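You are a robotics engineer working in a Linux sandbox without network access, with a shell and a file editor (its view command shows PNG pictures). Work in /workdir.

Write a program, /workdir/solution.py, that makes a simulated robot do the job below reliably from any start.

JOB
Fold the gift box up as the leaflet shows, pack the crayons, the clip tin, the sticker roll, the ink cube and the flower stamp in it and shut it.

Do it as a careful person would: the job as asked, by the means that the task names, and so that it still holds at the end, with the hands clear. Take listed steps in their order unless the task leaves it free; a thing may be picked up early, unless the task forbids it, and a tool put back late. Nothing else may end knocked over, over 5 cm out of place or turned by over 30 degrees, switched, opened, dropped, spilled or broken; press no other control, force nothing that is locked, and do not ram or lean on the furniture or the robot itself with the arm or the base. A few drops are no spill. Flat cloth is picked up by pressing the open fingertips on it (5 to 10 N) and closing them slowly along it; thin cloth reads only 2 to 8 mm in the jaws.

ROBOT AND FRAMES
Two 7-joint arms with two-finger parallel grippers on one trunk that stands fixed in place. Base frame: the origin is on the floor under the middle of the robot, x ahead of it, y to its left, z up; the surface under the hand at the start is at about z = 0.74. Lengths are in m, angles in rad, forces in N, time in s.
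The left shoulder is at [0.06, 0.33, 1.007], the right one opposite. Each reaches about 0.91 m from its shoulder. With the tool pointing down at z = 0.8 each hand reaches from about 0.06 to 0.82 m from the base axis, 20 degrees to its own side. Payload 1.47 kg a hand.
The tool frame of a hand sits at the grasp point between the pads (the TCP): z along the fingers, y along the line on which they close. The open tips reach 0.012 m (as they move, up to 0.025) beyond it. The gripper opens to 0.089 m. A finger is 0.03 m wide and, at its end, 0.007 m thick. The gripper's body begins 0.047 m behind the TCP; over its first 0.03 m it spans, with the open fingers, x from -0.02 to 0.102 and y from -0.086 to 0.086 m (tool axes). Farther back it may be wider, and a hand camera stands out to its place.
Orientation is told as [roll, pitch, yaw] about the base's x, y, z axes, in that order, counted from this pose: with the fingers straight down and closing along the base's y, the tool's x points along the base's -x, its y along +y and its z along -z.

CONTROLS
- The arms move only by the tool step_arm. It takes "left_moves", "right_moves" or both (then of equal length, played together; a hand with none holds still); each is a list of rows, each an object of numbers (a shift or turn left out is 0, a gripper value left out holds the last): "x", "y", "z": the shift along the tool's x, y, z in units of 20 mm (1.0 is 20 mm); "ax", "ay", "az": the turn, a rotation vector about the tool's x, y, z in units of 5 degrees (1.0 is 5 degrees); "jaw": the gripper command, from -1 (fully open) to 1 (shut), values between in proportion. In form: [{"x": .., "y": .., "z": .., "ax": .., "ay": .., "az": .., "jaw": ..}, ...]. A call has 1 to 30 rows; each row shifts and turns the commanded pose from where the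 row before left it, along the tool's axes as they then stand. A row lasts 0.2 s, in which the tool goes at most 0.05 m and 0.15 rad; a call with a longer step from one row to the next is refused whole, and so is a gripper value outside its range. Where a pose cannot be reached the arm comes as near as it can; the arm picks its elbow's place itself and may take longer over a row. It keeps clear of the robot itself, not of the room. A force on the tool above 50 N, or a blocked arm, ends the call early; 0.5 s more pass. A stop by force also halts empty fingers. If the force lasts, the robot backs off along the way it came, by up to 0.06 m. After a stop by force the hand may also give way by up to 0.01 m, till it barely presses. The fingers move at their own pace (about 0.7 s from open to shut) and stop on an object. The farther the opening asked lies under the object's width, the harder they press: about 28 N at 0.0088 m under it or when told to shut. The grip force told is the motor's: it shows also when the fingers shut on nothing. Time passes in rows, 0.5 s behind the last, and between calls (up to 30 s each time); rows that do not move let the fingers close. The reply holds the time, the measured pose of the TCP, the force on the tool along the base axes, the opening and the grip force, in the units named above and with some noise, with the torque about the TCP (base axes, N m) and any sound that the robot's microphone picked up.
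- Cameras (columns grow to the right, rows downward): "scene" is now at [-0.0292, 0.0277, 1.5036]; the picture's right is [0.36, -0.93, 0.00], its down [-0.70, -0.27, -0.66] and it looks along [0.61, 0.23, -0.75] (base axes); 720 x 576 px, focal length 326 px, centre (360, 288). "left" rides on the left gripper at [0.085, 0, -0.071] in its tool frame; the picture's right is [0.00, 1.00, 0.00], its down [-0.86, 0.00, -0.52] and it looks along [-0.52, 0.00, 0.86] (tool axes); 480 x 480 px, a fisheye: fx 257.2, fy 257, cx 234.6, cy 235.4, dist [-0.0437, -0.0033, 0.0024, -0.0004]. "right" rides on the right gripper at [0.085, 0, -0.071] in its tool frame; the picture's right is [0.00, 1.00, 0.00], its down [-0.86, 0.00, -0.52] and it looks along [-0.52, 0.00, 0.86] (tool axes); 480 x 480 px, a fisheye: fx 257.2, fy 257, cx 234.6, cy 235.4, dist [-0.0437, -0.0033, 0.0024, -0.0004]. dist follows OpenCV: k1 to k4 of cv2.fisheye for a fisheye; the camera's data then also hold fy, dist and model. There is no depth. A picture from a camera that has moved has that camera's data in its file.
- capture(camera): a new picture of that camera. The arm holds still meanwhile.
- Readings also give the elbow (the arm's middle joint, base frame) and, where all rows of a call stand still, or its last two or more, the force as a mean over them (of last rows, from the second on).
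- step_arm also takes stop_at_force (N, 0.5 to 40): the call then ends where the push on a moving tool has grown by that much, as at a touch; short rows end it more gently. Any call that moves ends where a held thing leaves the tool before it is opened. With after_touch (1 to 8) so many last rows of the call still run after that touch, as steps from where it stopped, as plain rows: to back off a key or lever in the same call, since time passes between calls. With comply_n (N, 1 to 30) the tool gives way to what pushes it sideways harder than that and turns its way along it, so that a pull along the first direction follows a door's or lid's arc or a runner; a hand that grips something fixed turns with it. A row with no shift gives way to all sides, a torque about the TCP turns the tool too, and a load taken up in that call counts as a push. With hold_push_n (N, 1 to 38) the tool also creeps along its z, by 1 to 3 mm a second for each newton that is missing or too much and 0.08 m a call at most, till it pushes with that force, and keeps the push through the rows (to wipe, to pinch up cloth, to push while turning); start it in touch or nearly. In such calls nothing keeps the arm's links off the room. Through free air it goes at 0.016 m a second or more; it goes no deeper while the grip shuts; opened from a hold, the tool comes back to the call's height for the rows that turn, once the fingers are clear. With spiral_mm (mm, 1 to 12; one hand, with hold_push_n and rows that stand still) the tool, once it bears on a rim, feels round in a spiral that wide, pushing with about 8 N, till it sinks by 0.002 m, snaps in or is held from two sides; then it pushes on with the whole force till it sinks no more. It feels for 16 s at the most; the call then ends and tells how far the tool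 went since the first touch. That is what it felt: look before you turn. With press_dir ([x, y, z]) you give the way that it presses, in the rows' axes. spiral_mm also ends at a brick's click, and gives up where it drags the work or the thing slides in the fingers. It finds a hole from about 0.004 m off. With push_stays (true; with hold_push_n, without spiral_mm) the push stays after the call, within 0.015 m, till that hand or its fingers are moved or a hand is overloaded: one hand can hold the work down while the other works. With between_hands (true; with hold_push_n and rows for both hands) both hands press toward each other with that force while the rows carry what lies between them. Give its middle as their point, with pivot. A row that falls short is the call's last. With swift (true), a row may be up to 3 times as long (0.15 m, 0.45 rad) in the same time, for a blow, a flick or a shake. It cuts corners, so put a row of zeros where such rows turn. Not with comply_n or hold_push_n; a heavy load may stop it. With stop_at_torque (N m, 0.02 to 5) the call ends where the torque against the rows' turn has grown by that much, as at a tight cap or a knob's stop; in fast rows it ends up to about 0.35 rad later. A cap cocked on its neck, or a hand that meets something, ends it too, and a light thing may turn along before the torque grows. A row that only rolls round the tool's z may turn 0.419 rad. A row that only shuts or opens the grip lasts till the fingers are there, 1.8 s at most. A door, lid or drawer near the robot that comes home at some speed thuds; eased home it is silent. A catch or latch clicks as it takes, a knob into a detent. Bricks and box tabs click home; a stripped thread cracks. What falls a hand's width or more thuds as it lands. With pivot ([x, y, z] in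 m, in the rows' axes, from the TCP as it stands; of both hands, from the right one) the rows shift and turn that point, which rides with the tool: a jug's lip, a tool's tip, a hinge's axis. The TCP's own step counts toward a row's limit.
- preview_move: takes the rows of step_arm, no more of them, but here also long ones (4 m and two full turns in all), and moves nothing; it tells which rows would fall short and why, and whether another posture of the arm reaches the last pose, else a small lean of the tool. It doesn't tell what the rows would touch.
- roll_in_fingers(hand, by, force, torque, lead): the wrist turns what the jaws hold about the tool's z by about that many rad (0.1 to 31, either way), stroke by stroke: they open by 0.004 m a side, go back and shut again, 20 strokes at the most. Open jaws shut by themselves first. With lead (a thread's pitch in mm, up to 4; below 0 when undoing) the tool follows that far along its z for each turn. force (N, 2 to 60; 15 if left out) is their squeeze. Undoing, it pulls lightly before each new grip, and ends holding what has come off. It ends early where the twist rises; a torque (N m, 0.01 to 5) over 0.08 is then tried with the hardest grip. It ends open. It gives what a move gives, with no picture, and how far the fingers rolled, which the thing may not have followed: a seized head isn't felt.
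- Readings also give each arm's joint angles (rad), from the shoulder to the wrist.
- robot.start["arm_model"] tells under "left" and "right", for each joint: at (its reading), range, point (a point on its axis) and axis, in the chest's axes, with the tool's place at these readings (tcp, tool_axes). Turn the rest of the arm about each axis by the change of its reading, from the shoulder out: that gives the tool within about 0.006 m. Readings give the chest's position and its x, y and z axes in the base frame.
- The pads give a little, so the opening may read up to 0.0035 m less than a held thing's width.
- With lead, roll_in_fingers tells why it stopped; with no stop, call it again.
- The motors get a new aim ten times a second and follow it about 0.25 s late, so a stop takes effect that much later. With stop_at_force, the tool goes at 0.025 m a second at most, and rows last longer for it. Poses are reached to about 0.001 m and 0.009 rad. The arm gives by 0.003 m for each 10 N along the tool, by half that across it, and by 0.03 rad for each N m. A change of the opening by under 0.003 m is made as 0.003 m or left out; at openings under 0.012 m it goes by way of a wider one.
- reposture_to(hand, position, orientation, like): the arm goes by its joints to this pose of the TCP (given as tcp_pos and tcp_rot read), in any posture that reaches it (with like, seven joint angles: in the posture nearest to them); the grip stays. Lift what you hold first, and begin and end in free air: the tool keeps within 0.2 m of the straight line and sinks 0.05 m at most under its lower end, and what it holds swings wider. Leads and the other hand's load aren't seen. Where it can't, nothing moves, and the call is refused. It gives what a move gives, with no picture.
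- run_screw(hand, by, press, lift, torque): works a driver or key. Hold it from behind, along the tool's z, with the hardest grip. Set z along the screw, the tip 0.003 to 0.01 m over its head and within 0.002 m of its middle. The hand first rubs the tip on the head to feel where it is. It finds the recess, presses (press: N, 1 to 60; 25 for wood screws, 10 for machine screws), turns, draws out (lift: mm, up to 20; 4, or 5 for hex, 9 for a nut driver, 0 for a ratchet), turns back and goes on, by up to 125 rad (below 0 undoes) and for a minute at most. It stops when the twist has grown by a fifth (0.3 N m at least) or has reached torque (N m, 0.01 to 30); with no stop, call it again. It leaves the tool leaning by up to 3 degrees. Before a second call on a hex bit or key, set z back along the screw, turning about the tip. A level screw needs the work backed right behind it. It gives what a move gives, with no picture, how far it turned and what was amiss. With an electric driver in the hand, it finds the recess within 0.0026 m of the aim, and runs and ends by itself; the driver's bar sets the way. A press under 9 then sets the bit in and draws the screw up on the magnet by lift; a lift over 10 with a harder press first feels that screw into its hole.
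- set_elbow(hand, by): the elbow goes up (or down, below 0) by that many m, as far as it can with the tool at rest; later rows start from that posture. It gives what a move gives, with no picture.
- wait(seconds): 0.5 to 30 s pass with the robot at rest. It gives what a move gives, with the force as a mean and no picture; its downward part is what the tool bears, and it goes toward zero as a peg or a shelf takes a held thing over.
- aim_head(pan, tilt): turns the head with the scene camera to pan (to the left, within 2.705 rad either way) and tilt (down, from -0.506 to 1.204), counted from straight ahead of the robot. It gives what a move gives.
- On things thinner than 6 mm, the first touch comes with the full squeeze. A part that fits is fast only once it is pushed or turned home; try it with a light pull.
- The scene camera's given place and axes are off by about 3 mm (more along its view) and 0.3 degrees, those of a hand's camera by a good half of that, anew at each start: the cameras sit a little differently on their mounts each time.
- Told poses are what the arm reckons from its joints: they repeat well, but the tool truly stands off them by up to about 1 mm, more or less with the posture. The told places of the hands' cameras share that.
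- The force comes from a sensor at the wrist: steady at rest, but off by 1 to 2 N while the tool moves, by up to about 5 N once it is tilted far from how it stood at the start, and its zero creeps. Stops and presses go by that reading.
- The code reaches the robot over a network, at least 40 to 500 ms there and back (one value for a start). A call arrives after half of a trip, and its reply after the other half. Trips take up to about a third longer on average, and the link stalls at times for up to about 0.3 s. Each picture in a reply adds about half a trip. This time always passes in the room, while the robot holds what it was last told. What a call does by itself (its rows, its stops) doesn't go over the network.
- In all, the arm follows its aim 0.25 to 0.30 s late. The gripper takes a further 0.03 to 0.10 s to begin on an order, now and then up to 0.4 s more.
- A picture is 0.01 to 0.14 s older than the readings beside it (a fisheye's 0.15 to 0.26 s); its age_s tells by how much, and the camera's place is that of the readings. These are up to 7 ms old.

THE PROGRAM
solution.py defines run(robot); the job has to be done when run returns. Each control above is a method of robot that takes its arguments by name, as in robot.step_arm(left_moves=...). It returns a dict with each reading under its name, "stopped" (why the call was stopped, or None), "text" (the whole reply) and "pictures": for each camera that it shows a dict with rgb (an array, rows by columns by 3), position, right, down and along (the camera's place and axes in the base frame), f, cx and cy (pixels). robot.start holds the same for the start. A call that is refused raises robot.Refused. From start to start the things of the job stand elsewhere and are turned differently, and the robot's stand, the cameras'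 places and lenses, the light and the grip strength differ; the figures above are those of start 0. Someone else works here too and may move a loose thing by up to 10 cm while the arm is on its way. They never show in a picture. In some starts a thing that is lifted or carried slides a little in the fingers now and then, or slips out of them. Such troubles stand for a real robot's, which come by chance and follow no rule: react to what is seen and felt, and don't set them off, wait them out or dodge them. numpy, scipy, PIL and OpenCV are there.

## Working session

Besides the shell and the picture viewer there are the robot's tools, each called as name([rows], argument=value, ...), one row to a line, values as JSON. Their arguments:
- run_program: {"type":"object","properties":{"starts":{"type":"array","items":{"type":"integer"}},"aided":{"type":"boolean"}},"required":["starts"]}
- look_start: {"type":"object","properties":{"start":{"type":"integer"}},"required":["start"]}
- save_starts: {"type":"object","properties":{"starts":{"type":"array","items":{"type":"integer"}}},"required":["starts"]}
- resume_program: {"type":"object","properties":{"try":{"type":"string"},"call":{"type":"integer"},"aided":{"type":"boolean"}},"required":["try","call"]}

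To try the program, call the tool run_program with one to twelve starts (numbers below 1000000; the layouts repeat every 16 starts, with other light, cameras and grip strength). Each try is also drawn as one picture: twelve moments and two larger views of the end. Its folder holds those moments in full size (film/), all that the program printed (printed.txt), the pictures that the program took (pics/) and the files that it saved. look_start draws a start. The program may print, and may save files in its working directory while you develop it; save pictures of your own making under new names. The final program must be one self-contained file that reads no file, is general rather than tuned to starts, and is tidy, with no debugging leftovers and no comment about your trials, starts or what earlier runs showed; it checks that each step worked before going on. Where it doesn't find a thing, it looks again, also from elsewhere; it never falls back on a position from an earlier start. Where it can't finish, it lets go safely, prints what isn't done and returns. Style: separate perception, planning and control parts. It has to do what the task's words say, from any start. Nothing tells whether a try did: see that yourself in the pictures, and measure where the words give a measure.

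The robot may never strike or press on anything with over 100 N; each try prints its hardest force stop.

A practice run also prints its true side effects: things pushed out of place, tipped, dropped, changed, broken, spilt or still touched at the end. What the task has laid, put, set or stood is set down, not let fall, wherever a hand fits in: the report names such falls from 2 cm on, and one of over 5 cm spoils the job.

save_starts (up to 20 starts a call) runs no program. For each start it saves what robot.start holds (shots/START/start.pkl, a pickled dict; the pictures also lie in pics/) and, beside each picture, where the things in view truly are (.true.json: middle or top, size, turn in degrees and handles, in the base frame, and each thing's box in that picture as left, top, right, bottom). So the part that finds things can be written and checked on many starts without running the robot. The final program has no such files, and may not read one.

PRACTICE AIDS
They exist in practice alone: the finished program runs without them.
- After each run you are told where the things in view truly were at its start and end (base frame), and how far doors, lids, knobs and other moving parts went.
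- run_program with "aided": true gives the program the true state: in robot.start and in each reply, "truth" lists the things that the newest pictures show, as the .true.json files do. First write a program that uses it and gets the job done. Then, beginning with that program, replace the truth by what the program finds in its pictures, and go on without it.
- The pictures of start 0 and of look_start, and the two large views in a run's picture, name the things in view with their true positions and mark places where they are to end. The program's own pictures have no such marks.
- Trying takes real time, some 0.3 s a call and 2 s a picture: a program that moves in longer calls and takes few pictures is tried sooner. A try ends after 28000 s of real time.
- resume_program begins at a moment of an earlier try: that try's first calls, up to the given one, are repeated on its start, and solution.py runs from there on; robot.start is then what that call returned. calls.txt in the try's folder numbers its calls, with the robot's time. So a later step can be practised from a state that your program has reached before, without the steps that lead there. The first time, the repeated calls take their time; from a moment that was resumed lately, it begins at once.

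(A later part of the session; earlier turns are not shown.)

```bash
cd /workdir; cat src/p3_hands.py src/dbg.py
```

```text
# ======================================================================================
# Control: the hands
# ======================================================================================

OPEN = 89.0
ROWS_PER_CALL = 30
JOINT_GIVE = np.diag([0.5, 0.9, 1.9, 1.0, 2.2, 1.4, 1.0])
TOOL_GIVE = np.diag([0.18, 0.18, 0.25])


def finger_length(opening):
    """From the TCP to the fingertips, which swing forward as the jaws shut."""
    swing = np.linspace(48.7, 0, 50)
    gap = 2 * (9 + 35.465 * cosd(swing) - 42.039 * sind(swing))
    return np.interp(opening, gap, 35.465 * sind(swing) + 42.039 * cosd(swing)) - 30.039


def tcp(pose):
    return pose.backed(finger_length(pose.opening)).tip


def between(hand, a, b, share):
    x, y, yaw = attitude(hand, a.axes) * (1 - share) + attitude(hand, b.axes) * share
    return Pose(a.tip * (1 - share) + b.tip * share, turn(vec(x, y, 0), 1) @ ori(yaw),
                a.opening if a.opening == b.opening else a.opening * (1 - share) + b.opening * share)


def row(a, b):
    """The row of step_arm that leads from one pose to the next."""
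    shift, swing = a.axes.T @ (tcp(b) - tcp(a)), Rotation.from_matrix(a.axes.T @ b.axes).as_rotvec()
    values = dict(zip(("x", "y", "z", "ax", "ay", "az"), np.r_[shift / 20, np.degrees(swing) / 5].round(6).tolist()))
    return values if a.opening == b.opening else {**values, "jaw": float(np.clip(1 - 2 * b.opening / OPEN, -1, 1))}


class Hands:
    """Both arms. Poses and forces are given in the frame at `place`, which is the box's once it is known."""

    def __init__(self, robot):
        self.robot, self.reading, self.model = robot, robot.start, robot.start.get("arm_model")
        self.place, self.clicks, self.carrying = np.zeros(3), 0, False
        self.aims = {hand: self._measured(hand, self.opening(hand)) for hand in SIDE}

    def call(self, control, **arguments):
        reply = getattr(self.robot, control)(**arguments)
        self.clicks += sum(line.count("click") for line in re.findall(r"heard:.*", reply["text"]))
        if "left_tcp_pos" in reply:
            self.reading = reply
        return reply

    def picture(self, camera):
        return self.call("capture", camera=camera)["pictures"][camera]

    def _measured(self, hand, opening):
        axes = Rotation.from_euler("xyz", self.reading[hand + "_tcp_rot"]).as_matrix() @ TOOL_DOWN
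        point = np.array(self.reading[hand + "_tcp_pos"]) * 1000 - TABLE_TOP
        return Pose(point + axes[:, 2] * finger_length(opening), axes, opening)

    def aim(self, hand):
        return self.aims[hand].into(self.place)

    def pose(self, hand):
        return self._measured(hand, self.aims[hand].opening).into(self.place)

    def force(self, hand):
        return turn(Z, -self.place[2]) @ self.reading[hand + "_ft_force"]

    def opening(self, hand):
        return self.reading[hand + "_opening"] * 1000

    def give(self, hand):
        """How far the fingertips yield to a force, as a matrix in mm per N."""
        model, rotation, shift, joints = self.model[hand], np.eye(3), np.zeros(3), []
        changes = np.subtract(self.reading[hand + "_joint angles"], model["at"])
        for point, axis, change in zip(model["point"], model["axis"], changes):
            point, axis = rotation @ point + shift, rotation @ axis
            joints.append((point, axis))
            swing = turn(axis, np.degrees(change))
            rotation, shift = swing @ rotation, swing @ (shift - point) + point
        tool = rotation @ np.transpose(model["tool_axes"])
        tip = rotation @ model["tcp"] + shift + tool[:, 2] * finger_length(0) / 1000
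        levers = np.transpose([np.cross(axis, tip - point) for point, axis in joints])
        frame = turn(Z, self.place[2])
        return frame.T @ (levers @ JOINT_GIVE @ levers.T + tool @ TOOL_GIVE @ tool.T) @ frame

    def _complete(self, hand, path, count, ease):
        """The path in the table frame, from the present aim on, with nothing left out."""
        poses = [self.aim(hand)]
        for pose in path + path[-1:] * (count - len(path)):
            poses.append(Pose(*(old if new is None else new for old, new in zip(poses[-1], pose))))
        if ease:
            back = poses[-2].tip - poses[-1].tip
            poses[-1:-1] = [poses[-1].shifted(back * min(share, gap / max(np.linalg.norm(back), 1e-6)))
                            for gap, share in ((25, 0.6), (11, 0.35), (4, 0.15), (1.5, 0.05))]
        return [self.aims[hand]] + [pose.out_of(self.place) for pose in poses[1:]]

    def go(self, step=40, swing=8.0, still=0, ease=False, touch=None, **paths):
        """Move the named hands together, each through a pose or a list of poses.

        A row goes at most `step` mm and `swing` degrees; `still` rows of rest follow; `ease` slows
        down toward the end. With `touch` the move ends at that force; the result tells if it did.
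        """
        paths = {hand: path if isinstance(path, list) else [path] for hand, path in paths.items()}
        count = max(map(len, paths.values()))
        paths = {hand: self._complete(hand, path, count, ease) for hand, path in paths.items()}
        frames = []
        for legs in zip(*(zip(path, path[1:]) for path in paths.values())):
            rows = 1
            for hand, (a, b) in zip(paths, legs):
                change = np.abs(attitude(hand, b.axes) - attitude(hand, a.axes))
                angle = np.linalg.norm(change) + 0.3 * min(change[2], np.linalg.norm(change[:2]))
                rows = max(rows, int(np.ceil(max(np.linalg.norm(tcp(b) - tcp(a)) / step, angle / swing) - 1e-6)))
            frames += [{hand: between(hand, a, b, k / rows) for hand, (a, b) in zip(paths, legs)}
                       for k in range(1, rows + 1)]
        return self._play(frames + frames[-1:] * still, {"stop_at_force": touch} if touch else {})

    def _play(self, frames, options):
        while frames:
            batch = frames[:ROWS_PER_CALL]
            moves = {hand + "_moves": [row(a[hand], b[hand]) for a, b in zip([self.aims] + batch, batch)]
                     for hand in batch[0]}
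            reply = self.call("step_arm", **moves, **options)
            stop, wanted = reply["stopped"] or "", dict(self.aims)
            done = int(re.search(r"row (\d+)", stop).group(1)) if re.search(r"row \d", stop) else len(batch)
            self.aims.update(batch[done - 1])
            if stop or "out of reach" in reply["text"]:
                self.aims = {hand: self._measured(hand, self.aims[hand].opening) for hand in SIDE}
            if "out of reach" in reply["text"]:
                raise Failed("a pose is out of reach")
            if "as much as was asked" in stop:
                return True
            if stop and (self.carrying or "left the tool" not in stop):
                raise Failed(stop)
            frames = [{**wanted, **frame} for frame in frames[done - 1:]] if stop else frames[done:]
            if stop:
                self.aims = {hand: aim.opened(aim.opening + 1e-6) for hand, aim in self.aims.items()}
        return False

    def reposture(self, hand, joints=None):
        """In free air, go to the present aim by the joints; that also clears what error the rows have built up."""
        aim = self.aims[hand]
        with contextlib.suppress(self.robot.Refused):
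            self.call("reposture_to", hand=hand, position=((tcp(aim) + TABLE_TOP) / 1000).tolist(),
                      orientation=Rotation.from_matrix(aim.axes @ TOOL_DOWN).as_euler("xyz").tolist(),
                      like=list(joints or self.reading[hand + "_joint angles"]))

    def set_right_elbow(self, outward=1.3):
        """Up and a little to one side, where the shoulder's joints are far from their ends."""
        aim = self.aims["right"]
        x, y, _ = aim.backed(WRIST_BACK).tip - SHOULDER["right"]
        bearing = np.arctan2(y, x)
        roll = np.clip(bearing - np.pi - np.radians(attitude("right", aim.axes)[2]), -2.9, 2.9)
        self.reposture("right", [float(bearing) - outward, 0.5, outward, 2.1, -outward / 4, 0.9, float(roll)])

    def press(self, force, **poses):
        """Come down on these poses and press there."""
        self.go(**{hand: pose.shifted(Z) for hand, pose in poses.items()}, ease=True)
        self.go(**{hand: [pose, pose.shifted(-self.give(hand) @ Z * force)] for hand, pose in poses.items()},
                step=3, still=1)

    def bear(self, hand, force):
        """Add a downward push to what the hand holds."""
        self.go(**{hand: self.aim(hand).shifted(-self.give(hand) @ Z * force)}, step=3)

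    def lift(self, *hands, by=Z * 70):
        """Take the push off first, so that nothing is dragged, and then rise."""
        self.go(**{hand: [Pose(self.pose(hand).tip + shift) for shift in (0, Z * 12, by)] for hand in hands}, step=25)

    def seek(self, hand, direction, force, zero):
        """Creep along `direction` until the hand pushes with this force; `zero` is the reading when free."""
        for _ in range(8):
            push = (zero - self.force(hand)) @ direction
            if 0.7 * force - 0.3 < push < 1.1 * force + 1.5:
                return
            shift = self.give(hand) @ direction * (force - push) if push > 0.6 else direction * 1.2
            self.go(**{hand: self.aim(hand).shifted(shift)}, still=2)
        raise Failed(f"the {hand} hand feels nothing to push on")

    def expect_grip(self, hand, least, most, what):
        if not least <= self.opening(hand) <= most:
            raise Failed(f"the {hand} hand has not got hold of {what}")

    def let_go(self, hand):
        """Loosen the grip and draw the fingers back."""
        pose = self.pose(hand)
        loose = pose.opened(max(pose.opening, min(self.opening(hand) + 12, OPEN)))
        self.go(**{hand: [pose, loose, loose, loose.backed(np.clip(230 - pose.tip[2], 0, 60))]}, step=15)


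# ================= development layer (not part of the final program) =================
import pickle, sys, time, glob, builtins, traceback, os
np.set_printoptions(precision=1,suppress=True,linewidth=200)
_log=open('log.txt','w'); _jl=open('joints.txt','w')
def log(*a): builtins.print(*a,file=_log,flush=True)
SHORT={'left side':'SL','right side':'SR','front':'F','rim':'T','inner':'I','back':'B','lid':'Lid','left front ear':'eLF','right front ear':'eRF','left back ear':'eLB','right back ear':'eRB','left wing':'wL','right wing':'wR','tuck':'Tk'}
PIV={'left side':(0,91.6),'right side':(0,-91.6),'front wall':(-71.6,0),'back wall':(71.6,0)}
NAMES={'front wall':'front','wall top':'rim','inner wall':'inner','back wall':'back','lid flap':'tuck','left lid wing':'left wing','right lid wing':'right wing'}
def truth_pose(T):
    b=T['gift box']; A=[(0,0)]; Bq=[b['centre'][:2]]; y=np.radians(wrap(b['yaw']+90))
    for n,p in PIV.items():
        t=T.get('gift box '+n)
        if t: A.append(p); Bq.append(t['pivot'][:2])
    A=np.array(A)/1000; Bq=np.array(Bq); a=A-A.mean(0); q=Bq-Bq.mean(0)
    if len(A)>2: y=np.clip(np.arctan2((a[:,0]*q[:,1]-a[:,1]*q[:,0]).sum(),(a*q).sum()),y-0.0087,y+0.0087)
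    c,s=np.cos(y),np.sin(y); return np.r_[(Bq.mean(0)-np.array([[c,-s],[s,c]])@A.mean(0))*1000,np.degrees(y)]
def truth_folds(T): return {NAMES.get(n[9:],n[9:]):t['now'] for n,t in T.items() if 'now' in t}
class D: at={}; n=0; T={}; known={}; shots=[]; work=None; step=''
def _where():
    f=sys._getframe(2); out=[]
    while f and len(out)<2:
        n=f.f_code.co_name
        if n not in('go','_play','call','_call','picture','view','_look','_view','run','_run','<listcomp>','attempt'): out.append(n)
        f=f.f_back
    return '<'.join(out)
def _angs(h):
    if 'gift box' not in D.T: return ''
    b=D.T['gift box']; c=turn(Z,-h.place[2])@(truth_pose(D.T)-h.place)
    return ' '.join('%s=%.0f'%a for a in sorted((SHORT[n],a) for n,a in truth_folds(D.T).items() if abs(a)>1.5))+' box %.0f,%.0f y%.0f t%.0f'%(*c,b['tilt'])
_call0=Hands.call
def _call(self,control,**k):
    D.n+=1; c0=self.clicks; r=_call0(self,control,**k); tr=r.get('truth')
    if tr:
        D.T={t['name']:t for t in (tr.get('things',tr) if isinstance(tr,dict) else tr)}; D.known.update(truth_folds(D.T))
        for n in THINGS:
            t=D.T.get(n)
            if t:
                c=np.r_[np.array(t['centre'])*1000-TABLE_TOP,t['yaw'],t['tilt']]; o=D.at.get(n); D.at[n]=c
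                if self.carrying and n==D.step[9:]: p=self._measured('right',self.opening('right')); log('  HELD',((c[:3]-p.tip)@p.axes).round(),'tilt',t['tilt'])
                elif o is not None and np.linalg.norm((c-o)[:3])>3: log('  MOVED',n,o,c)
    f=lambda v:','.join('%.1f'%x for x in v)
    if control!='capture':
        log('#%d'%D.n,_where(),*['|%s %s F %s o%.1f'%(h[0],f(self._measured(h,self.opening(h) if self.opening(h)>13 else 0).into(self.place).tip),f(self.force(h)),self.opening(h)) for h in SIDE if h+'_moves' in k or np.linalg.norm(self.force(h))>3],'|',_angs(self) if not D.step.startswith('pack') else _angs(self).split('box')[-1])
    if control!='capture': _jl.write('#%d %s L %s e%s R %s e%s\n'%(D.n,_where(),*[np.round(self.reading[h+q],2).tolist() for h in SIDE for q in('_joint angles','_elbow')])); _jl.flush()
    for l in r['text'].split('\n'):
        if re.search('heard|reach|stopped|short',l): log('    !!',l[:200])
    if 'out of reach' in r['text']: log('    joints',r['left_joint angles'],r['right_joint angles'])
    if control=='capture':
        p=dict(r['pictures'][k['camera']]); D.shots.append(dict(n=D.n,step=D.step,where=_where(),pic=p,T=dict(D.T),known=dict(D.known),place=self.place.copy(),mount=D.work.mount.copy(),aims={h:tuple(a) for h,a in self.aims.items()},folds=dict(D.work.box.folds) if D.work.box else None))
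    return r
Hands.call=_call
_play0=Hands._play
def _play(self,frames,options):
    r=_play0(self,frames,options)
    for h in frames[-1]:
        e=turn(Z,-self.place[2])@(self.pose(h).tip*0+self._measured(h,self.aims[h].opening).tip-self.aims[h].tip)
        if np.linalg.norm(self.force(h))<2 and np.linalg.norm(e)>1.8 and frames[-1] is frames[-2:][0] and len(frames)>1: log('    drift',h,e)
    return r
Hands._play=_play
_look0=Work.look
def _look(self,poses,folds=(),calibrate=False):
    t=time.process_time(); n0=len(D.shots); exp=self.box.with_folds(dict(folds))
    try: _look0(self,poses,folds,calibrate); b=self.box
    except Failed:
        b=None
        if not USE_TRUTH: raise
    finally:
        for s in D.shots[n0:]: s.update(group=D.shots[n0]['n'],expected=(exp.place,exp.folds),free=list(folds))
    tp=truth_pose(D.T) if 'gift box' in D.T else None
    if b: log('  LOOK',D.step,'views',len(D.shots)-n0,'err',b.place-tp if tp is not None else b.place,'sup %.2f'%b.support['all'],*['%s %.0f/%.0f(%.1f)'%(SHORT[n],b.angle(n),D.known.get(n,-99),b.support[n]) for n in folds],'%.1fs'%(time.process_time()-t),*(['mount',self.mount] if calibrate else []))
    else: log('  LOOK FAILED',D.step)
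    if USE_TRUTH and tp is not None: self.believe(Box(tp,{**exp.folds,**{n:D.known[n] for n in folds if n in truth_folds(D.T)}}))
Work.look=_look
def _err(l):
    t=D.T.get(l.name)
    return ['err',l.middle-(np.array(t['centre'])*1000-TABLE_TOP),'yaw %.0f'%(0 if THINGS[l.name].round else wrap(np.degrees(np.arctan2(l.axes[1,0],l.axes[0,0]))-t['yaw'],THINGS[l.name].symmetry)),'tilt %.0f/%.0f'%(l.tilt(),t['tilt'])] if t else ['tilt %.0f'%l.tilt()]
_tri0=triangulate
def triangulate(ms,box):
    t=time.process_time(); r=_tri0(ms,box)
    if ms is sys._getframe(1).f_locals.get('matches') and len(ms)>1: log('  TRI',[[round(float(m.misfit),1) for m in x] for x in ms],*([r.lie.name,r.lie.into(box.place).middle,'mis %.2f'%r.misfit,*_err(r.lie)] if r else ['none']),'%.1fs'%(time.process_time()-t))
    return r
_over0=overhang
def overhang(*a):
    r=_over0(*a); log('  OVER %.1f'%r); return r
_plan0=plan_transfer
def plan_transfer(*a):
    t=time.process_time(); r=_plan0(*a); log('  PLAN',*[x for p in r for x in(p.tip,attitude('right',p.axes),p.opening)],'%.1fs'%(time.process_time()-t)); return r
_way0=way_clear
def way_clear(*a):
    r=_way0(*a)
    if r is not None: log('  DRAW',r)
    return r
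def _state(w): return dict(n=D.n,known=D.known,mount=w.mount,table=w.table.__dict__ if w.table else None,box=(w.box.place,w.box.folds) if w.box else None,goal=w.goal,things={n:tuple(l) for n,l in w.things.items()},place=w.hands.place,clicks=w.hands.clicks,aims={h:tuple(a) for h,a in w.hands.aims.items()},model=w.hands.model,tcp=w.hands.reading['right_tcp_pos'],time=w.hands.reading['time_s'],extra={k:v for k,v in w.__dict__.items() if k not in('hands','mount','scene','table','box','goal','things','bumps')})
_init0=Work.__init__
def _init(self,robot):
    _init0(self,robot); D.work=self
    if robot.start['time_s']>0:
        best=min(((abs(s['time']-robot.start['time_s'])+1000*np.abs(np.subtract(s['tcp'],robot.start['right_tcp_pos'])).sum(),i,s) for f in glob.glob('/workdir/runs/%s/state.pkl'%RESUME) for i,s in pickle.load(open(f,'rb')).items() if s['time']<robot.start['time_s']+3),key=lambda x:x[0])
        log('resume',best[:2]); s=best[2]; del STEPS[:best[1]]; D.n=s['n']; D.known=s['known']; D.first=best[1]
        self.mount=s['mount']; self.table=TableMap.__new__(TableMap); self.table.__dict__=s['table']; self.box=Box(*s['box']); self.goal=s['goal']; self.things={n:Lie(*l) if isinstance(l,tuple) else lying(n,l,l[2]) for n,l in s['things'].items()}; self.__dict__.update(s['extra'])
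        h=self.hands; h.place=s['place']; h.clicks=s['clicks']; h.model=s['model']
        if best[0]<3: h.aims={k:Pose(*a) for k,a in s['aims'].items()}
        else: self.hands.go(right=Pose(h.pose('right').tip))
Work.__init__=_init
_states={}
def _wrap(i,task,step):
    def f(work):
        D.step=task; log('== STEP',i,task,'from call',D.n,'t=%.0f'%work.hands.reading['time_s'])
        if i not in _states: _states[i]=pickle.loads(pickle.dumps(_state(work))); pickle.dump(_states,open('state.pkl','wb'))
        if i>=STOP_AT: raise SystemExit
        try: step(work)
        except Exception as e: log('== TROUBLE',task,repr(e)); raise
    return f
STEPS[:]=[s._replace(action=_wrap(i,s[0],s[1])) for i,s in enumerate(STEPS)]
_run=run
def run(robot):
    try: _run(robot)
    except SystemExit: pass
    finally:
        log('== END calls',D.n,'t=%.0f'%D.work.hands.reading['time_s']); pickle.dump(D.shots,open('shots.pkl','wb'))
```

```bash
cd /workdir; cat src/p1_see.py
```

```text
# ======================================================================================
# Perception
# ======================================================================================

# Colours as hue (middle, half range) and strength (from, full, up to) in log-chromaticity,
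# after the picture is balanced so that the table top has the chromaticity TABLE_CHROMA.
TABLE_CHROMA = vec(-0.17, 0.14)
COLOURS = {
    "table": (140, 30, 0.06, 0.14, 0.5),
    "card": (4, 26, 0.1, 0.22, 0.8),
    "crayons": (-83, 13, 0.22, 0.7, 9),
    "clip tin": (187, 22, 0.08, 0.48, 9),
    "sticker roll": (-52, 16, 0.4, 0.8, 9),
    "ink cube": (55, 24, 0.08, 0.35, 9),
    "flower stamp": (-56, 15, 0.16, 0.34, 0.65),
}

# In a hand camera's picture, from its centre in focal lengths: the gripper's body and the lens's rim.
BODY_FROM, LENS_FIELD = 0.5, 0.96


def sample(image, pixels):
    """Image values at pixel positions; 0 outside the image."""
    return ndimage.map_coordinates(np.asarray(image, np.float32), np.moveaxis(pixels, -1, 0)[::-1], order=1)


def ramp(values, low, high):
    return np.clip((values - low) / (high - low), 0, 1)


def largest_blob(mask):
    labels, count = ndimage.label(mask)
    return labels == 1 + np.argmax(np.bincount(labels.ravel())[1:]) if count else mask


class View:
    """A picture and its camera.

    `mount` corrects the camera's given place (mm) and axes (degrees). `tints` gathers the table's
    colour in this camera's pictures, since a single one may show too little of it.
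    """

    def __init__(self, picture, tints, mount=(0.0,) * 6):
        self.picture = picture
        self.focal = vec(picture["f"], picture.get("fy", picture["f"]))
        self.centre = vec(picture["cx"], picture["cy"])
        self.dist = picture["dist"] if picture.get("model") == "fisheye" else None
        self.set_mount(mount)
        rgb = cv2.GaussianBlur(np.asarray(picture["rgb"], np.float32), (0, 0), 0.7)
        self.pink = (rgb[..., 0] + rgb[..., 2]) / 2 - rgb[..., 1]
        self.faintest = np.clip(cv2.GaussianBlur(rgb[..., 1], (0, 0), 2) * 0.07, 3, 8)
        self.usable = np.ones(rgb.shape[:2], np.float32)
        if self.dist is not None:
            down, right = np.indices(rgb.shape[:2]) - self.centre[::-1, None, None]
            self.usable *= (down < BODY_FROM * self.focal[1]) & (np.hypot(down, right) < LENS_FIELD * self.focal[1])
        self.lit, self.bright = (ramp(rgb.max(2), *levels) * self.usable for levels in ((16, 26), (35, 60)))
        chroma = np.log((rgb[..., ::2] + 8) / (rgb[..., 1:2] + 8))
        blue = (chroma[..., 1] - chroma[..., 0]) * (self.bright == 1) * (np.abs(chroma.sum(2)) < 0.3)
        tints.append(np.median(chroma[blue >= np.percentile(blue, 98) - 0.07], 0))
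        chroma = np.log((rgb[..., ::2] * np.exp(TABLE_CHROMA - np.median(tints, 0)) + 8) / (rgb[..., 1:2] + 8))
        self.hue = np.degrees(np.arctan2(chroma[..., 1], chroma[..., 0]))
        self.strength = np.linalg.norm(chroma, axis=2)

    def set_mount(self, mount):
        axes = np.array([self.picture[k] for k in ("right", "down", "along")], float).T
        self.position = np.array(self.picture["position"]) * 1000 - TABLE_TOP + axes @ mount[:3]
        self.axes = axes @ Rotation.from_rotvec(np.radians(mount[3:])).as_matrix()

    def colour(self, name):
        """For each pixel, how surely (0 to 1) it has the named colour."""
        hue, spread, low, full, high = COLOURS[name]
        return ((self.lit if name in THINGS else self.bright) * ramp(np.abs(wrap(self.hue - hue)), spread + 4, spread - 4)
                * ramp(self.strength, low, full) * ramp(self.strength, high + 0.1, high - 0.1))

    def project(self, points):
        q = (points - self.position) @ self.axes
        if self.dist is None:
            scale = 1 / np.maximum(q[..., 2], 1e-6)
        else:
            radius = np.maximum(np.hypot(q[..., 0], q[..., 1]), 1e-9)
            angle = np.minimum(np.arctan2(radius, q[..., 2]), 1.5)
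            scale = angle * np.polyval([*self.dist[::-1], 1.0], angle ** 2) / radius
        return self.centre + self.focal * q[..., :2] * scale[..., None]

    def ray(self, pixel):
        """The direction in which a pixel looks, leaving the lens's small distortion aside."""
        offset = (pixel - self.centre) / self.focal
        radius = max(np.linalg.norm(offset), 1e-9)
        angle = np.arctan(radius) if self.dist is None else radius
        return self.axes @ vec(*offset * np.sin(angle) / radius, np.cos(angle))

    def pixel_size(self, point):
        return np.linalg.norm(point - self.position) / self.focal[0]

    def shows(self, points, box):
        """Which points lie in the picture with neither a finger nor the box in front of them."""
        visible = sample(self.lit, self.project(points)) > 0.3
        if box:
            *points, eye = (np.vstack([points, self.position]) - vec(*box.place[:2], 0)) @ turn(Z, box.place[2])
            visible &= ~Edges.covered(np.array(points), eye, panel_frames(box.folds), "floor")
        return visible

    def from_above(self, image, origin, shape, cell, height):
        """`image` laid on the level plane at `height`: a grid with x along rows and y along columns."""
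        x, y = np.indices(shape) * cell + np.reshape(origin, (2, 1, 1))
        return sample(image, self.project(np.stack([x, y, np.full(shape, height)], -1)))


class Edges:
    """The box's edges that a view should show: its outline, and cut edges as grey lines on pink."""

    def __init__(self, view, box):
        self.view = view
        home = Box((0, 0, 0), box.folds)
        eye = turn(Z, -box.place[2]) @ (view.position - vec(*box.place[:2], 0))
        frames = panel_frames(box.folds)
        cover = np.zeros(view.pink.shape, np.uint8)
        for name, (points, _, _) in RIMS.items():
            outline = view.project(box.points({name: points}))
            cv2.fillPoly(cover, [np.round(outline * 8).astype(np.int32)], 1, shift=3)
        cover = cover.astype(np.float32)
        self.flat, normals, lines, owners = {}, [], [], []
        for name, (points, outs, creased) in RIMS.items():
            there = home.points({name: points})
            sight = (eye - there) @ frames[name][0]
            sight /= np.linalg.norm(sight, axis=1, keepdims=True)
            pixels, along, outward = (view.project(box.points({name: points + d}))
                                      for d in (0, np.cross(Z, outs), outs))
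            normal = (along - pixels)[:, ::-1] * [1, -1]
            normal /= np.maximum(np.linalg.norm(normal, axis=1, keepdims=True), 1e-9)
            normal *= np.sign(((outward - pixels) * normal).sum(1, keepdims=True))
            inside, outside, beyond = (sample(cover, pixels + normal * d) > 0.5 for d in (-4, 3.5, 6))
            line = inside & outside & beyond & ~creased & (there[:, 2] > 25) & ((sight * outs).sum(1) > 0.5)
            if line.any():
                line[line] = ~self.covered(there[line], eye, frames, name)
            step = inside & ~outside & ~beyond & (np.abs(sight[:, 2]) > 0.2)
            keep = (line | step) & (sample(view.usable, pixels) > 0.5)
            on_face = np.sign(sight[:, 2:]) * Z * SKIN + outs * creased[:, None]
            self.flat[name] = (points + on_face * step[:, None])[keep]
            normals.append(normal[keep])
            lines.append(line[keep])
            owners += [name] * keep.sum()
        self.normals, self.lines, self.owners = np.vstack(normals), np.concatenate(lines), np.array(owners)

    @staticmethod
    def covered(points, eye, frames, own):
        """Which points another panel hides from the eye."""
        hidden = np.zeros(len(points), bool)
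        for name, (rotation, shift) in frames.items():
            start, end = (points - shift) @ rotation - Z * SKIN, (eye - shift) @ rotation - Z * SKIN
            for i in np.flatnonzero(start[:, 2] * end[2] < 0) if name != own else ():
                hit = start[i] + (end - start[i]) * start[i, 2] / (start[i, 2] - end[2])
                hidden[i] |= cv2.pointPolygonTest(np.float32(PANELS[name].corners), tuple(hit[:2]), True) > -2
        return hidden

    def pixels(self, box):
        return self.view.project(box.points(self.flat))

    def contrast(self, box, offsets):
        """How clearly the picture shows each edge point at these offsets along its normal."""
        at = self.pixels(box)[:, None] + self.normals[:, None] * offsets[:, None]
        pink = [sample(self.view.pink, at + self.normals[:, None] * d) for d in (-3, -1.5, 0, 1.5, 3)]
        return np.where(self.lines[:, None], np.minimum(pink[0], pink[4]) - pink[2], pink[1] - pink[3])

    def search(self, box, reach):
        """Find each edge point in the picture within `reach` pixels."""
        offsets = np.arange(-reach, reach + 0.01, 0.25)
        contrast = self.contrast(box, offsets)
        best = np.argmax(contrast * (1 - 0.3 * (offsets / reach) ** 2), axis=1)
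        peak = contrast[np.arange(len(best)), best]
        weight = np.clip(contrast - 0.6 * peak[:, None], 0, None) * (np.abs(offsets - offsets[best, None]) < 2)
        shift = weight @ offsets / np.maximum(weight.sum(1), 1e-6)
        self.found = self.pixels(box) + self.normals * shift[:, None]
        self.seen = (peak > sample(self.view.faintest, self.found) + 1e-6) & (np.abs(offsets[best]) < reach)
        return self

    def misfit(self, box):
        return ((self.pixels(box) - self.found) * self.normals).sum(1)

    def in_sight(self, box):
        """Which edge points lie in the picture with no hand in front of them."""
        clear = self.view.colour("card") + self.view.colour("table")
        return sample(clear, self.pixels(box) - self.normals * 5) > 0.4


def fit_box(views, box, free=(), mount=None):
    """Refine the box's place, the `free` folds and, if it is given, the camera's mount.

    The result's `support` tells, for each panel and for "all", what share of its edges was seen.
    """
    def unpack(x):
        for view in views if mount is not None else ():
            view.set_mount(x[-6:])
        return Box(x[:3], {**box.folds, **dict(zip(free, x[3:]))})

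    def residuals(x):
        trial = unpack(x)
        return np.concatenate([e.misfit(trial)[e.seen] for e in edges] + [(x - start) / leeway])

    start = vec(*box.place, *map(box.angle, free), *(() if mount is None else mount))
    leeway = vec(30, 30, 10, *[5] * len(free), *(() if mount is None else (1.0,) * 3 + (0.1,) * 3))
    x = start
    for reach, stride in ((12, 0.5), (7, 1.0), (4, 1.0), (3, 1.0)):
        edges = [Edges(view, unpack(x)).search(unpack(x), reach) for view in views]
        bounds = x - leeway * stride * 1.5, x + leeway * stride * 1.5
        x = least_squares(residuals, x, bounds=bounds, x_scale=leeway, loss="soft_l1", f_scale=reach / 6, max_nfev=8).x
    fitted = unpack(x)
    good = np.concatenate([e.seen & (np.abs(e.misfit(fitted)) < 1.8) for e in edges])
    due = good | np.concatenate([e.in_sight(fitted) for e in edges])
    owners = np.concatenate([e.owners for e in edges])
    fitted.support = {n: good[owners == n].sum() / max(due[owners == n].sum(), 4) for n in PANELS}
    fitted.support["all"] = good.sum() / max(due.sum(), 0.4 * len(due), 1)
    if mount is not None:
        mount[:] = x[-6:]
    return fitted


def search_box(view, box, shift, twist):
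    """The place, within `shift` and `twist` of the box's, where its outline matches best."""
    mask = largest_blob(ndimage.binary_closing(view.colour("card") > 0.5, iterations=2))
    near = np.float32(ramp(ndimage.distance_transform_edt(mask) + ndimage.distance_transform_edt(~mask), 10, 0))
    edges = Edges(view, box)
    outline = Box((0, 0, 0), box.folds).points(edges.flat)[~edges.lines][::4]
    steps = np.arange(-shift, shift + 1, 8.0)
    best = (-np.inf, box.place)
    for yaw in np.arange(-twist, twist + 1, 4.0):
        places = box.place + np.array(list(itertools.product(steps, steps, [yaw])))
        score = sample(near, view.project(placed(outline, places))).sum(1)
        best = max(best, (score.max(), places[score.argmax()]), key=lambda b: b[0])
    return Box(best[1], box.folds)


def search_fold(views, box, name):
    """The box with the angle for one fold at which the pictures show its edges best."""
    def score(trial):
        return sum((np.clip(Edges(view, trial).contrast(trial, vec(-1.5, 0, 1.5)).max(1), 0, 16) - 7).sum()
                   for view in views)

    return max((box.with_folds({name: a}) for a in range(-40 if "ear" in name else 0, 116, 6)), key=score)


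def measure_box(views, box, free=(), mount=None):
    """The box as the views show it, sought ever more widely round what is expected; None if not found."""
    for shift, twist in ((24, 8), (120, 24)):
        for rough in (box, search_box(views[-1], box, shift, twist))[shift > 24:]:
            fitted = fit_box(views, rough, free, mount)
            unsure = [name for name in free if fitted.support[name] < 0.4]
            for name in unsure:
                fitted = search_fold(views, fitted, name)
            if unsure:
                fitted = fit_box(views, fitted, free, mount)
            if fitted.support["all"] > 0.6:
                return fitted
    return None


class TableMap:
    """The table from above: where the blank lies, and the room to other things and to the table's edge."""

    ORIGIN, SHAPE, CELL = (80, -600), (250, 375), 4.0

    def __init__(self, view):
        table, card = (view.from_above(view.colour(n), self.ORIGIN, self.SHAPE, self.CELL, SKIN) > 0.5
                       for n in ("table", "card"))
        blank = ndimage.binary_fill_holes(largest_blob(ndimage.binary_closing(card)))
        table = ndimage.binary_opening(table)
        bare = largest_blob(table | ndimage.binary_dilation(blank))
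        top = np.zeros(self.SHAPE, np.uint8)
        if (bare & table).any():
            cv2.fillConvexPoly(top, cv2.convexHull(cv2.findNonZero(np.uint8(bare & table))), 1)
        top = top > 0
        things = ndimage.binary_opening(ndimage.binary_erosion(top, iterations=2) & ~bare, np.ones((3, 3)))
        self.room = np.float32(self._depth(~things))
        self.edge = np.float32(self._depth(top))
        self.blank_area = blank.sum() * self.CELL ** 2
        self.blank_middle = np.argwhere(blank).mean(0) * self.CELL + self.ORIGIN if blank.any() else None

    def _depth(self, mask):
        return (ndimage.distance_transform_edt(mask) - ndimage.distance_transform_edt(~mask)) * self.CELL

    def read(self, grid, points):
        return sample(grid, ((points[..., :2] - self.ORIGIN) / self.CELL)[..., ::-1])


def find_blank(view, table):
    """The flat blank in the scene camera's picture, or None."""
    if table.blank_area < 40000:
        return None
    box = search_box(view, Box((table.blank_middle[0] - 45, table.blank_middle[1], 0)), 72, 72)
    box = fit_box([view], box)
    return box if box.support["all"] > 0.7 else None


# How far a fit may shift (mm) and turn (degrees) a thing along and about its own axes.
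LEVEL, ANYHOW = vec(200, 200, 0.2, 0.5, 0.5, 100), vec(200, 200, 200, 40, 40, 100)

# A patch of a thing's colour is told by how far it extends in the picture along each of RAYS.
Patch = namedtuple("Patch", "view extent")
Match = namedtuple("Match", "lie misfit patches")


def colour_patches(view, name):
    """The patches at several strengths of colour, as glare pales a thing and shade tints what is round it."""
    colour, patches = view.colour(name), []
    for level in (0.12, 0.5, 0.9):
        mask = ndimage.binary_closing(ndimage.binary_opening(colour > level, np.ones((3, 3))), iterations=2)
        contours = cv2.findContours(np.uint8(mask), cv2.RETR_EXTERNAL, cv2.CHAIN_APPROX_SIMPLE)[0]
        patches += [Patch(view, (c[:, 0] @ RAYS.T).max(0) + 0.6) for c in contours if cv2.contourArea(c) > 25]
    return patches


def fit_thing(patches, start, leeway, box):
    """The lie near `start` in which the thing's top falls within each patch, and each patch within the thing."""
    def unpack(x):
        return Lie(start.name, start.middle + start.axes @ x[:3], start.axes @ turn(x[3:6], 1))

    def misfits(x):
        lie, parts = unpack(x), []
        rings = np.array([lie.ring(depth) for depth in (0, thing.coloured, thing.height)])
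        for (view, extent), visible, blur in zip(patches, shown, np.tanh(x[6:])):
            reach = view.project(rings) @ RAYS.T + blur
            least, likely, most = reach[0][visible].max(0, initial=-1e6), reach[:2].max((0, 1)), reach.max((0, 1))
            parts.append((0.92 * np.clip(extent, least, most) + 0.08 * likely - extent) * view.pixel_size(lie.middle))
        return np.concatenate(parts), max(0, 1 - rings[..., 2].min())

    def residuals(x):
        misfit, sunk = misfits(x)
        return np.r_[misfit / (1 + misfit ** 2) ** 0.25, 2 * sunk, x / leeway]

    thing, shown = THINGS[start.name], [slice(None)] * len(patches)
    leeway = np.r_[leeway, np.ones(len(patches))]
    x = np.zeros(len(leeway))
    for _ in range(2):
        x = least_squares(residuals, x, x_scale=np.minimum(leeway, 10), max_nfev=12, xtol=1e-3, ftol=1e-3).x
        shown = [patch.view.shows(unpack(x).ring(scale=0.95), box) for patch in patches]
    hidden = max(np.mean(~visible) for visible in shown)
    return Match(unpack(x), np.sqrt(np.mean(misfits(x)[0] ** 2)) + 20 * max(hidden - 0.6, 0), patches)


def find_thing(view, name, around, radius, box=None):
    """The two likeliest places within `radius` of a point for the thing, taken to lie flat."""
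    thing, matches = THINGS[name], []
    for patch in colour_patches(view, name):
        sight = view.ray(2 * patch.extent @ RAYS / len(RAYS))
        point = view.position + sight * (thing.height - view.position[2]) / min(sight[2], -0.1)
        size = 2 * patch.extent.mean() * view.pixel_size(point) / np.mean(thing[:2])
        if np.linalg.norm(point[:2] - around[:2]) < radius and 0.5 < size < 2.2:
            matches += [fit_thing([patch], lying(name, point, yaw), LEVEL, box) for yaw in range(0, thing.symmetry, 45)]
    best = []
    for match in sorted(matches, key=lambda m: m.misfit + np.linalg.norm(m.lie.middle[:2] - around[:2]) / 100):
        if match.misfit < 6 and all(np.linalg.norm(match.lie.middle - m.lie.middle) > 20 for m in best):
            best.append(match)
    return best[:2]


def triangulate(matches, box):
    """From each view's matches, the thing as two views agree on it; or None.

    That it is tilted or raised is believed only with three views, as glare can spoil one.
    """
    pairs = [(a, b) for first, second in itertools.combinations(matches, 2) for a in first for b in second
             if np.linalg.norm(a.lie.middle - b.lie.middle) < 60]
    fits = sorted((fit_thing(a.patches + b.patches, min(a, b, key=lambda m: m.misfit).lie, LEVEL, box)
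                   for a, b in pairs), key=lambda m: m.misfit)
    if fits and fits[0].misfit < 0.8:
        return fits[0]
    if not fits or len(matches) < 3:
        return None
    tilted = [fit_thing(patches, Lie(name, middle + Z * 12, axes @ turn(axis, 45)), ANYHOW, box)
              for (name, middle, axes), _, patches in fits[:3] for axis in (Z * 0, U, -U, V, -V)]
    best = min(fits + tilted, key=lambda m: m.misfit + m.lie.tilt() / 80 + abs(m.lie.middle[2] - 13) / 60)
    return best if best.misfit < 1.8 else None


def overhang(view, lie):
    """By how much the thing's colour shows beyond where the thing is believed to lie."""
    due = (view.project(lie.points()) @ RAYS.T).max(0)
    excess = [(extent - due).max() for _, extent in colour_patches(view, lie.name) if extent.mean() > 0.55 * due.mean()]
    return min(excess, default=np.inf) * view.pixel_size(lie.middle)
```

```bash
cd /workdir; sed -n 1,270p src/p4_steps.py
```

```text
# ======================================================================================
# Control: the steps of the job
# ======================================================================================

HOME = {"left": Pose(vec(390, 400, 380), ori(15), OPEN), "right": Pose(vec(390, -280, 380), ori(), OPEN)}
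LEFT_ELBOW_OUT = [1.0, -0.7, -0.8, 2.0, -0.5, 1.7, -2.6]
HEAD_AIMS = ((0.2, 0.95), (0.35, 0.85), (0.05, 1.05))
PARKED = Pose(vec(-20, 230, 150), ori(0, -10))
FROM_SIDE = Pose(vec(0, -150, 200), ori(0, 20), OPEN)
FROM_TOP = Pose(vec(45, -52, 195), ori(-90, 20), OPEN)
FROM_BEHIND = Pose(vec(40, -90, 220), ori(-170, 15), OPEN)
FROM_FRONT = Pose(vec(-50, -120, 180), ori(-30, 15), OPEN)
WORK_AREA = vec(450, -100)
LID_HINGE = BACK_HINGE + Z * WALL


class Work:
    """The hands, and what has been seen of the table, the box and the things."""

    def __init__(self, robot):
        self.hands, self.tints, self.mount = Hands(robot), [], np.zeros(6)
        self.scene = self.table = self.box = self.goal = None
        self.things, self.bumps = {}, []

    def believe(self, box):
        self.box, self.hands.place = box, box.place

    def view(self, pose=None):
        """A picture from the right hand, which first goes to the pose if there is one."""
        if pose is not None:
            self.hands.go(right=pose, still=1)
        return View(self.hands.picture("right"), self.tints, self.mount)

    def look(self, poses, folds=(), calibrate=False):
        """See where the box stands and measure the folds, which are given with their expected angles."""
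        views = [self.view(pose) for pose in poses]
        for another in (FROM_FRONT, FROM_SIDE.shifted(Z * 50), None):
            box = measure_box(views, self.box.with_folds(dict(folds)), list(folds), self.mount if calibrate else None)
            if box:
                self.hands.set_right_elbow()
                return self.believe(box)
            if another:
                views.append(self.view(another))
        raise Failed("the box is not to be seen")

    def park_left(self, pose=PARKED):
        self.hands.go(left=pose)
        self.hands.reposture("left")

    def move_box(self, stage):
        """By the wall that the left hand holds, draw the box to the best place for this stage."""
        place = choose_place(self.table, stage, self.box.place)
        u, v, yaw = relative(place, self.box.place)
        self.hands.go(left=self.hands.aim("left").swung(turn(Z, yaw), 0).shifted(vec(u, v, 0)), step=12, swing=3)
        self.believe(Box(place, self.box.folds))

    def withdraw(self):
        """Let go, and take the hands up and to their own sides, as far as that can be done."""
        hands = self.hands
        for hand in SIDE:
            with contextlib.suppress(Failed):
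                hands.let_go(hand)
        for hand, rest in (("right", FROM_SIDE), ("left", PARKED)) if self.box else ():
            u, v, z = hands.pose(hand).tip
            with contextlib.suppress(Failed):
                hands.go(**{hand: [Pose(vec(u, v, max(z, 90))), Pose(rest.tip), rest]})
            hands.reposture(hand)

    def unfolded(self, least, *names):
        return [name for name in names if self.box.angle(name) < least]


# ---- Laying the blank where both hands can work on it ----

def survey(work):
    """With the arms out of the way, map the table and find the blank."""
    hands = work.hands
    hands.place = np.zeros(3)
    hands.go(**HOME)
    hands.reposture("left", LEFT_ELBOW_OUT)
    hands.set_right_elbow()
    for pan, tilt in HEAD_AIMS:
        hands.call("aim_head", pan=pan, tilt=tilt)
        work.scene = View(hands.picture("scene"), [])
        work.table = TableMap(work.scene)
        box = find_blank(work.scene, work.table)
        if box:
            work.goal = choose_place(work.table, SIDES_STAGE, box.place)
            found = {name: find_thing(work.scene, name, WORK_AREA, 330) for name in THINGS}
            work.things = {name: matches[0].lie for name, matches in found.items() if matches}
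            return work.believe(box)
    raise Failed("the flat box is not to be seen")


def slide(hands, grips, route):
    """Press on both side flaps and slide the blank, a little too far as it lags behind the fingers.

    Tells whether it went all the way; a finger can jam on the card.
    """
    hands.press(11, **grips)
    start, paths, last = {hand: hands.aim(hand) for hand in SIDE}, {hand: [] for hand in SIDE}, np.zeros(3)
    for place in route:
        move = relative(place, hands.place) * [1.2, 1.2, 1.35]
        count = int(np.linalg.norm((move - last) / [12, 12, 3.5])) + 1
        for u, v, yaw in np.linspace(last, move, count + 1)[1:]:
            for hand, grip in grips.items():
                paths[hand].append(start[hand].shifted(turn(Z, yaw) @ grip.tip - grip.tip + vec(u, v, 0)))
        last = move
    jammed = hands.go(**paths, touch=25, still=1)
    hands.lift(*SIDE)
    return not jammed


def lay_out(work):
    hands = work.hands
    survey(work)
    for _ in range(5):
        route = slide_route(work.table, work.box.place, work.goal)
        grips = slide_grips([work.box.place] + route)
        hands.go(**{hand: grip.shifted(Z * 70) for hand, grip in grips.items()}, still=1)
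        seen = fit_box([work.view()], work.box, mount=work.mount.copy())
        if seen.support["all"] < 0.6 or np.linalg.norm(seen.place - work.box.place) > 15:
            survey(work)
            continue
        if not near(work.box.place, work.goal, 20, 6):
            if not slide(hands, grips, route):
                survey(work)
                continue
            work.believe(Box(work.goal))
        work.park_left()
        work.look([FROM_BEHIND, FROM_TOP, FROM_SIDE], calibrate=True)
        if near(work.box.place, work.goal, 30, 10):
            return
    raise Failed("the flat box does not slide to where it can be folded")


# ---- Side walls and ears ----

RIGHT_HINGE = -V * HALF_WIDTH + Z * SKIN
BESIDE_BLANK = pad_at(vec(0, 141, 2), ori(0, -4), OPEN, -V)


def pin(hands, hand, v, lean, **other):
    """Hold the card down with shut fingers, while the other hand goes to its pose."""
    axes = ori(0, -lean * SIDE[hand])
    pose = Pose(vec(0, v * SIDE[hand], CARD + tip_drop(axes)), axes, 0)
    hands.go(**{hand: pose.shifted(Z * 65)}, **other)
    hands.press(20, **{hand: pose})


def crease_right(hands):
    """With the right flap held down, push on the blank's far edge and raise all the rest by it."""
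    def edge(angle):
        return polar(RIGHT_HINGE, V, angle, 2 * HALF_WIDTH + WALL, -1.0)

    def carried(angle, push):
        return Pose(start + edge(angle) - edge(0) - give @ polar(0, V, angle, push))

    hands.go(left=BESIDE_BLANK, ease=True, still=2)
    zero, give = hands.force("left"), hands.give("left")
    hands.seek("left", -Z, 1.5, zero)
    touching = hands.aim("left").shifted(V * (HALF_WIDTH + WALL - 141))
    hands.go(left=[touching, touching.shifted(-give @ V * 3)], step=3, still=2)
    hands.seek("left", -V, 6, zero)
    start = hands.pose("left").tip
    hands.go(left=[carried(a, 6) for a in (1, 2.5, 4.5, 7.5, 11, *np.linspace(15, 48, 8))]
             + [carried(a, 5) for a in (42, 36, 30, 24, 19)] + [carried(16, 0), carried(16, -20)], step=20)


def crease_left(hands, goal):
    """Scoop up the raised left flap, pinch it and fold it up while drawing the blank to the goal."""
    def scoop(angle, along, opening=OPEN):
        return pad_at(polar(RIGHT_HINGE, V, angle, along, -SKIN), ori(0, -40), opening, -V)

    def pinched(angle):
        return Pose(polar(RIGHT_HINGE, V, angle, 202), ori(0, angle - 90), 0)

    hands.go(left=[scoop(15, 255), scoop(9, 250), scoop(1.35, 245)], ease=True)
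    hands.go(left=[scoop(*p) for p in ((1.45, 227), (2, 218), (5, 214), (10, 211), (16, 207))]
             + [scoop(a, 202) for a in (22, 29, 36, 43, 50)] + [scoop(50, 202, 45), scoop(50, 202, 15), pinched(50)],
             step=20, still=2)
    hands.expect_grip("left", 1.2, 6, "the left flap")
    hands.go(left=[pinched(a) for a in (55, 60, 65, 70, 65, 60, 55, 50)])
    hands.lift("right", by=vec(0, -25, 70))
    move = relative(goal, hands.place) + V * 11
    path = []
    for share in np.linspace(0, 1, 13)[1:]:
        angle, hinge = 50 + 45 * share, polar(RIGHT_HINGE, V, 50.3 - 50 * share, 2 * HALF_WIDTH)
        pose = Pose(polar(hinge, V, angle, 18.8), ori(0, angle - 90))
        path.append(pose.swung(turn(Z, move[2] * share), 0).shifted(move * [share, share, 0]))
    hands.go(left=path)
    hands.place = goal
    tip = hands.aim("left").tip
    hands.go(left=[Pose(tip + V * 5, ori(0, -10)), Pose(tip + vec(0, 8, 5), ori(0, -20), 45), Pose(vec(0, 125, 75))],
             step=15)


def crease_sides(work):
    """Bend both side flaps off the table, so that a finger gets under them."""
    if work.unfolded(14, "right side"):
        pin(work.hands, "right", 116, 25, left=BESIDE_BLANK.shifted(Z * 48))
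        crease_right(work.hands)
    else:
        pin(work.hands, "right", 116, 25, left=BESIDE_BLANK.shifted(vec(0, 15, 70)))
    crease_left(work.hands, work.goal)
    work.box.place = work.goal
    work.park_left()
    work.look([FROM_TOP, FROM_SIDE], {"left side": 46, "right side": 25})
    if work.unfolded(14, "left side", "right side"):
        raise Failed("the side flaps stay flat")


def fold_side(hands, hand, rest):
    """Push a side wall over as far as it goes, so that it springs back to upright."""
    out = V * SIDE[hand]
    hinge = out * HALF_WIDTH + Z * SKIN

    def finger(angle):
        if angle < 60:
            edge = polar(hinge, out, angle, WALL, -SKIN)
            return edge + out * 4 - Z * min(edge[2] - 3, 11)
        return polar(hinge, out, angle, np.interp(angle, (100, 130), (33, 38)), -SKIN) + out * 4 - Z * 2.3

    pin(hands, OTHER[hand], 40, 15, **{hand: Pose(out * 160 + Z * 80, ori(0, -30 * SIDE[hand]), 0)})
    hands.go(**{hand: [Pose(out * 150 + Z * 45), Pose(finger(rest - 10) + out * 8)]}, ease=True)
    give = hands.give(hand)
    pushes = [(a, 2) for a in np.arange(rest, 136, 7)] + [(140, 6), (143, 10), (146, 14), (149, 18), (152, 20), (153, 21)]
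    hands.go(**{hand: [Pose(finger(a) + give @ (polar(0, out, a, 0, push) - out * 3 * (a < 60))) for a, push in pushes]},
             still=6)
    hands.go(**{hand: [Pose(finger(140)), Pose(finger(95) + Z * 15), Pose(out * 125 + Z * 70)]})
    hands.lift(OTHER[hand], by=Z * 80)


def ears(*hands):
    return [f"{hand} {end} ear" for hand in hands for end in ("front", "back")]


def fold_sides(work):
    for hand in ("right", "left"):
        if work.unfolded(76, hand + " side"):
            fold_side(work.hands, hand, np.clip(work.box.angle(hand + " side"), 20, 45))
    work.park_left()
    work.look([FROM_TOP, FROM_SIDE], {"left side": 82, "right side": 82, **dict.fromkeys(ears(*SIDE), -31)})
    if work.unfolded(76, "left side", "right side"):
        raise Failed("a side wall does not stay up")


def crimp_ear(hands, hand, end, gap):
    """Sweep an ear round with one finger and squeeze it against its wall, so that it stays square."""
    out, ahead = V * SIDE[hand], U * end
    hinge = out * HALF_WIDTH + ahead * EAR_HINGE

    def sweep(angle, opening=None, height=7):
        along, back = ahead * cosd(angle) - out * sind(angle), out * cosd(angle) + ahead * sind(angle)
        point = (hinge + along * np.interp(angle, (25, 80, 110, 160), (46, 33, 33, 38))
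                 + back * (SKIN + 15.3 * abs(back[0])) + out * 8 * np.clip(3 * back @ out, 0, 1)
                 + Z * (height + np.interp(angle, (20, 70), (1.5, 3))))
        axes = ori(0, -SIDE[hand] * np.interp(angle, (20, 70), (10, 0)))
        return pad_at(point, axes, opening or np.interp(angle, (30, 80), (0, 44)), out)

    def squeeze(opening):
        return pad_at(hinge - ahead * 22 + out * SKIN + Z * 11, ori(), opening, -out)

    def release(angle):
        """The pad's edge stays well short of the ear's end, which would wedge between the fingers."""
        return pad_at(hinge + ahead * (15 + 33 * cosd(angle)) - out * 33 * sind(angle) + Z * 11, ori(),
                      33 * sind(angle) + 6, out)

    hands.go(**{hand: [sweep(-65, height=65), sweep(-65)]}, ease=True)
```

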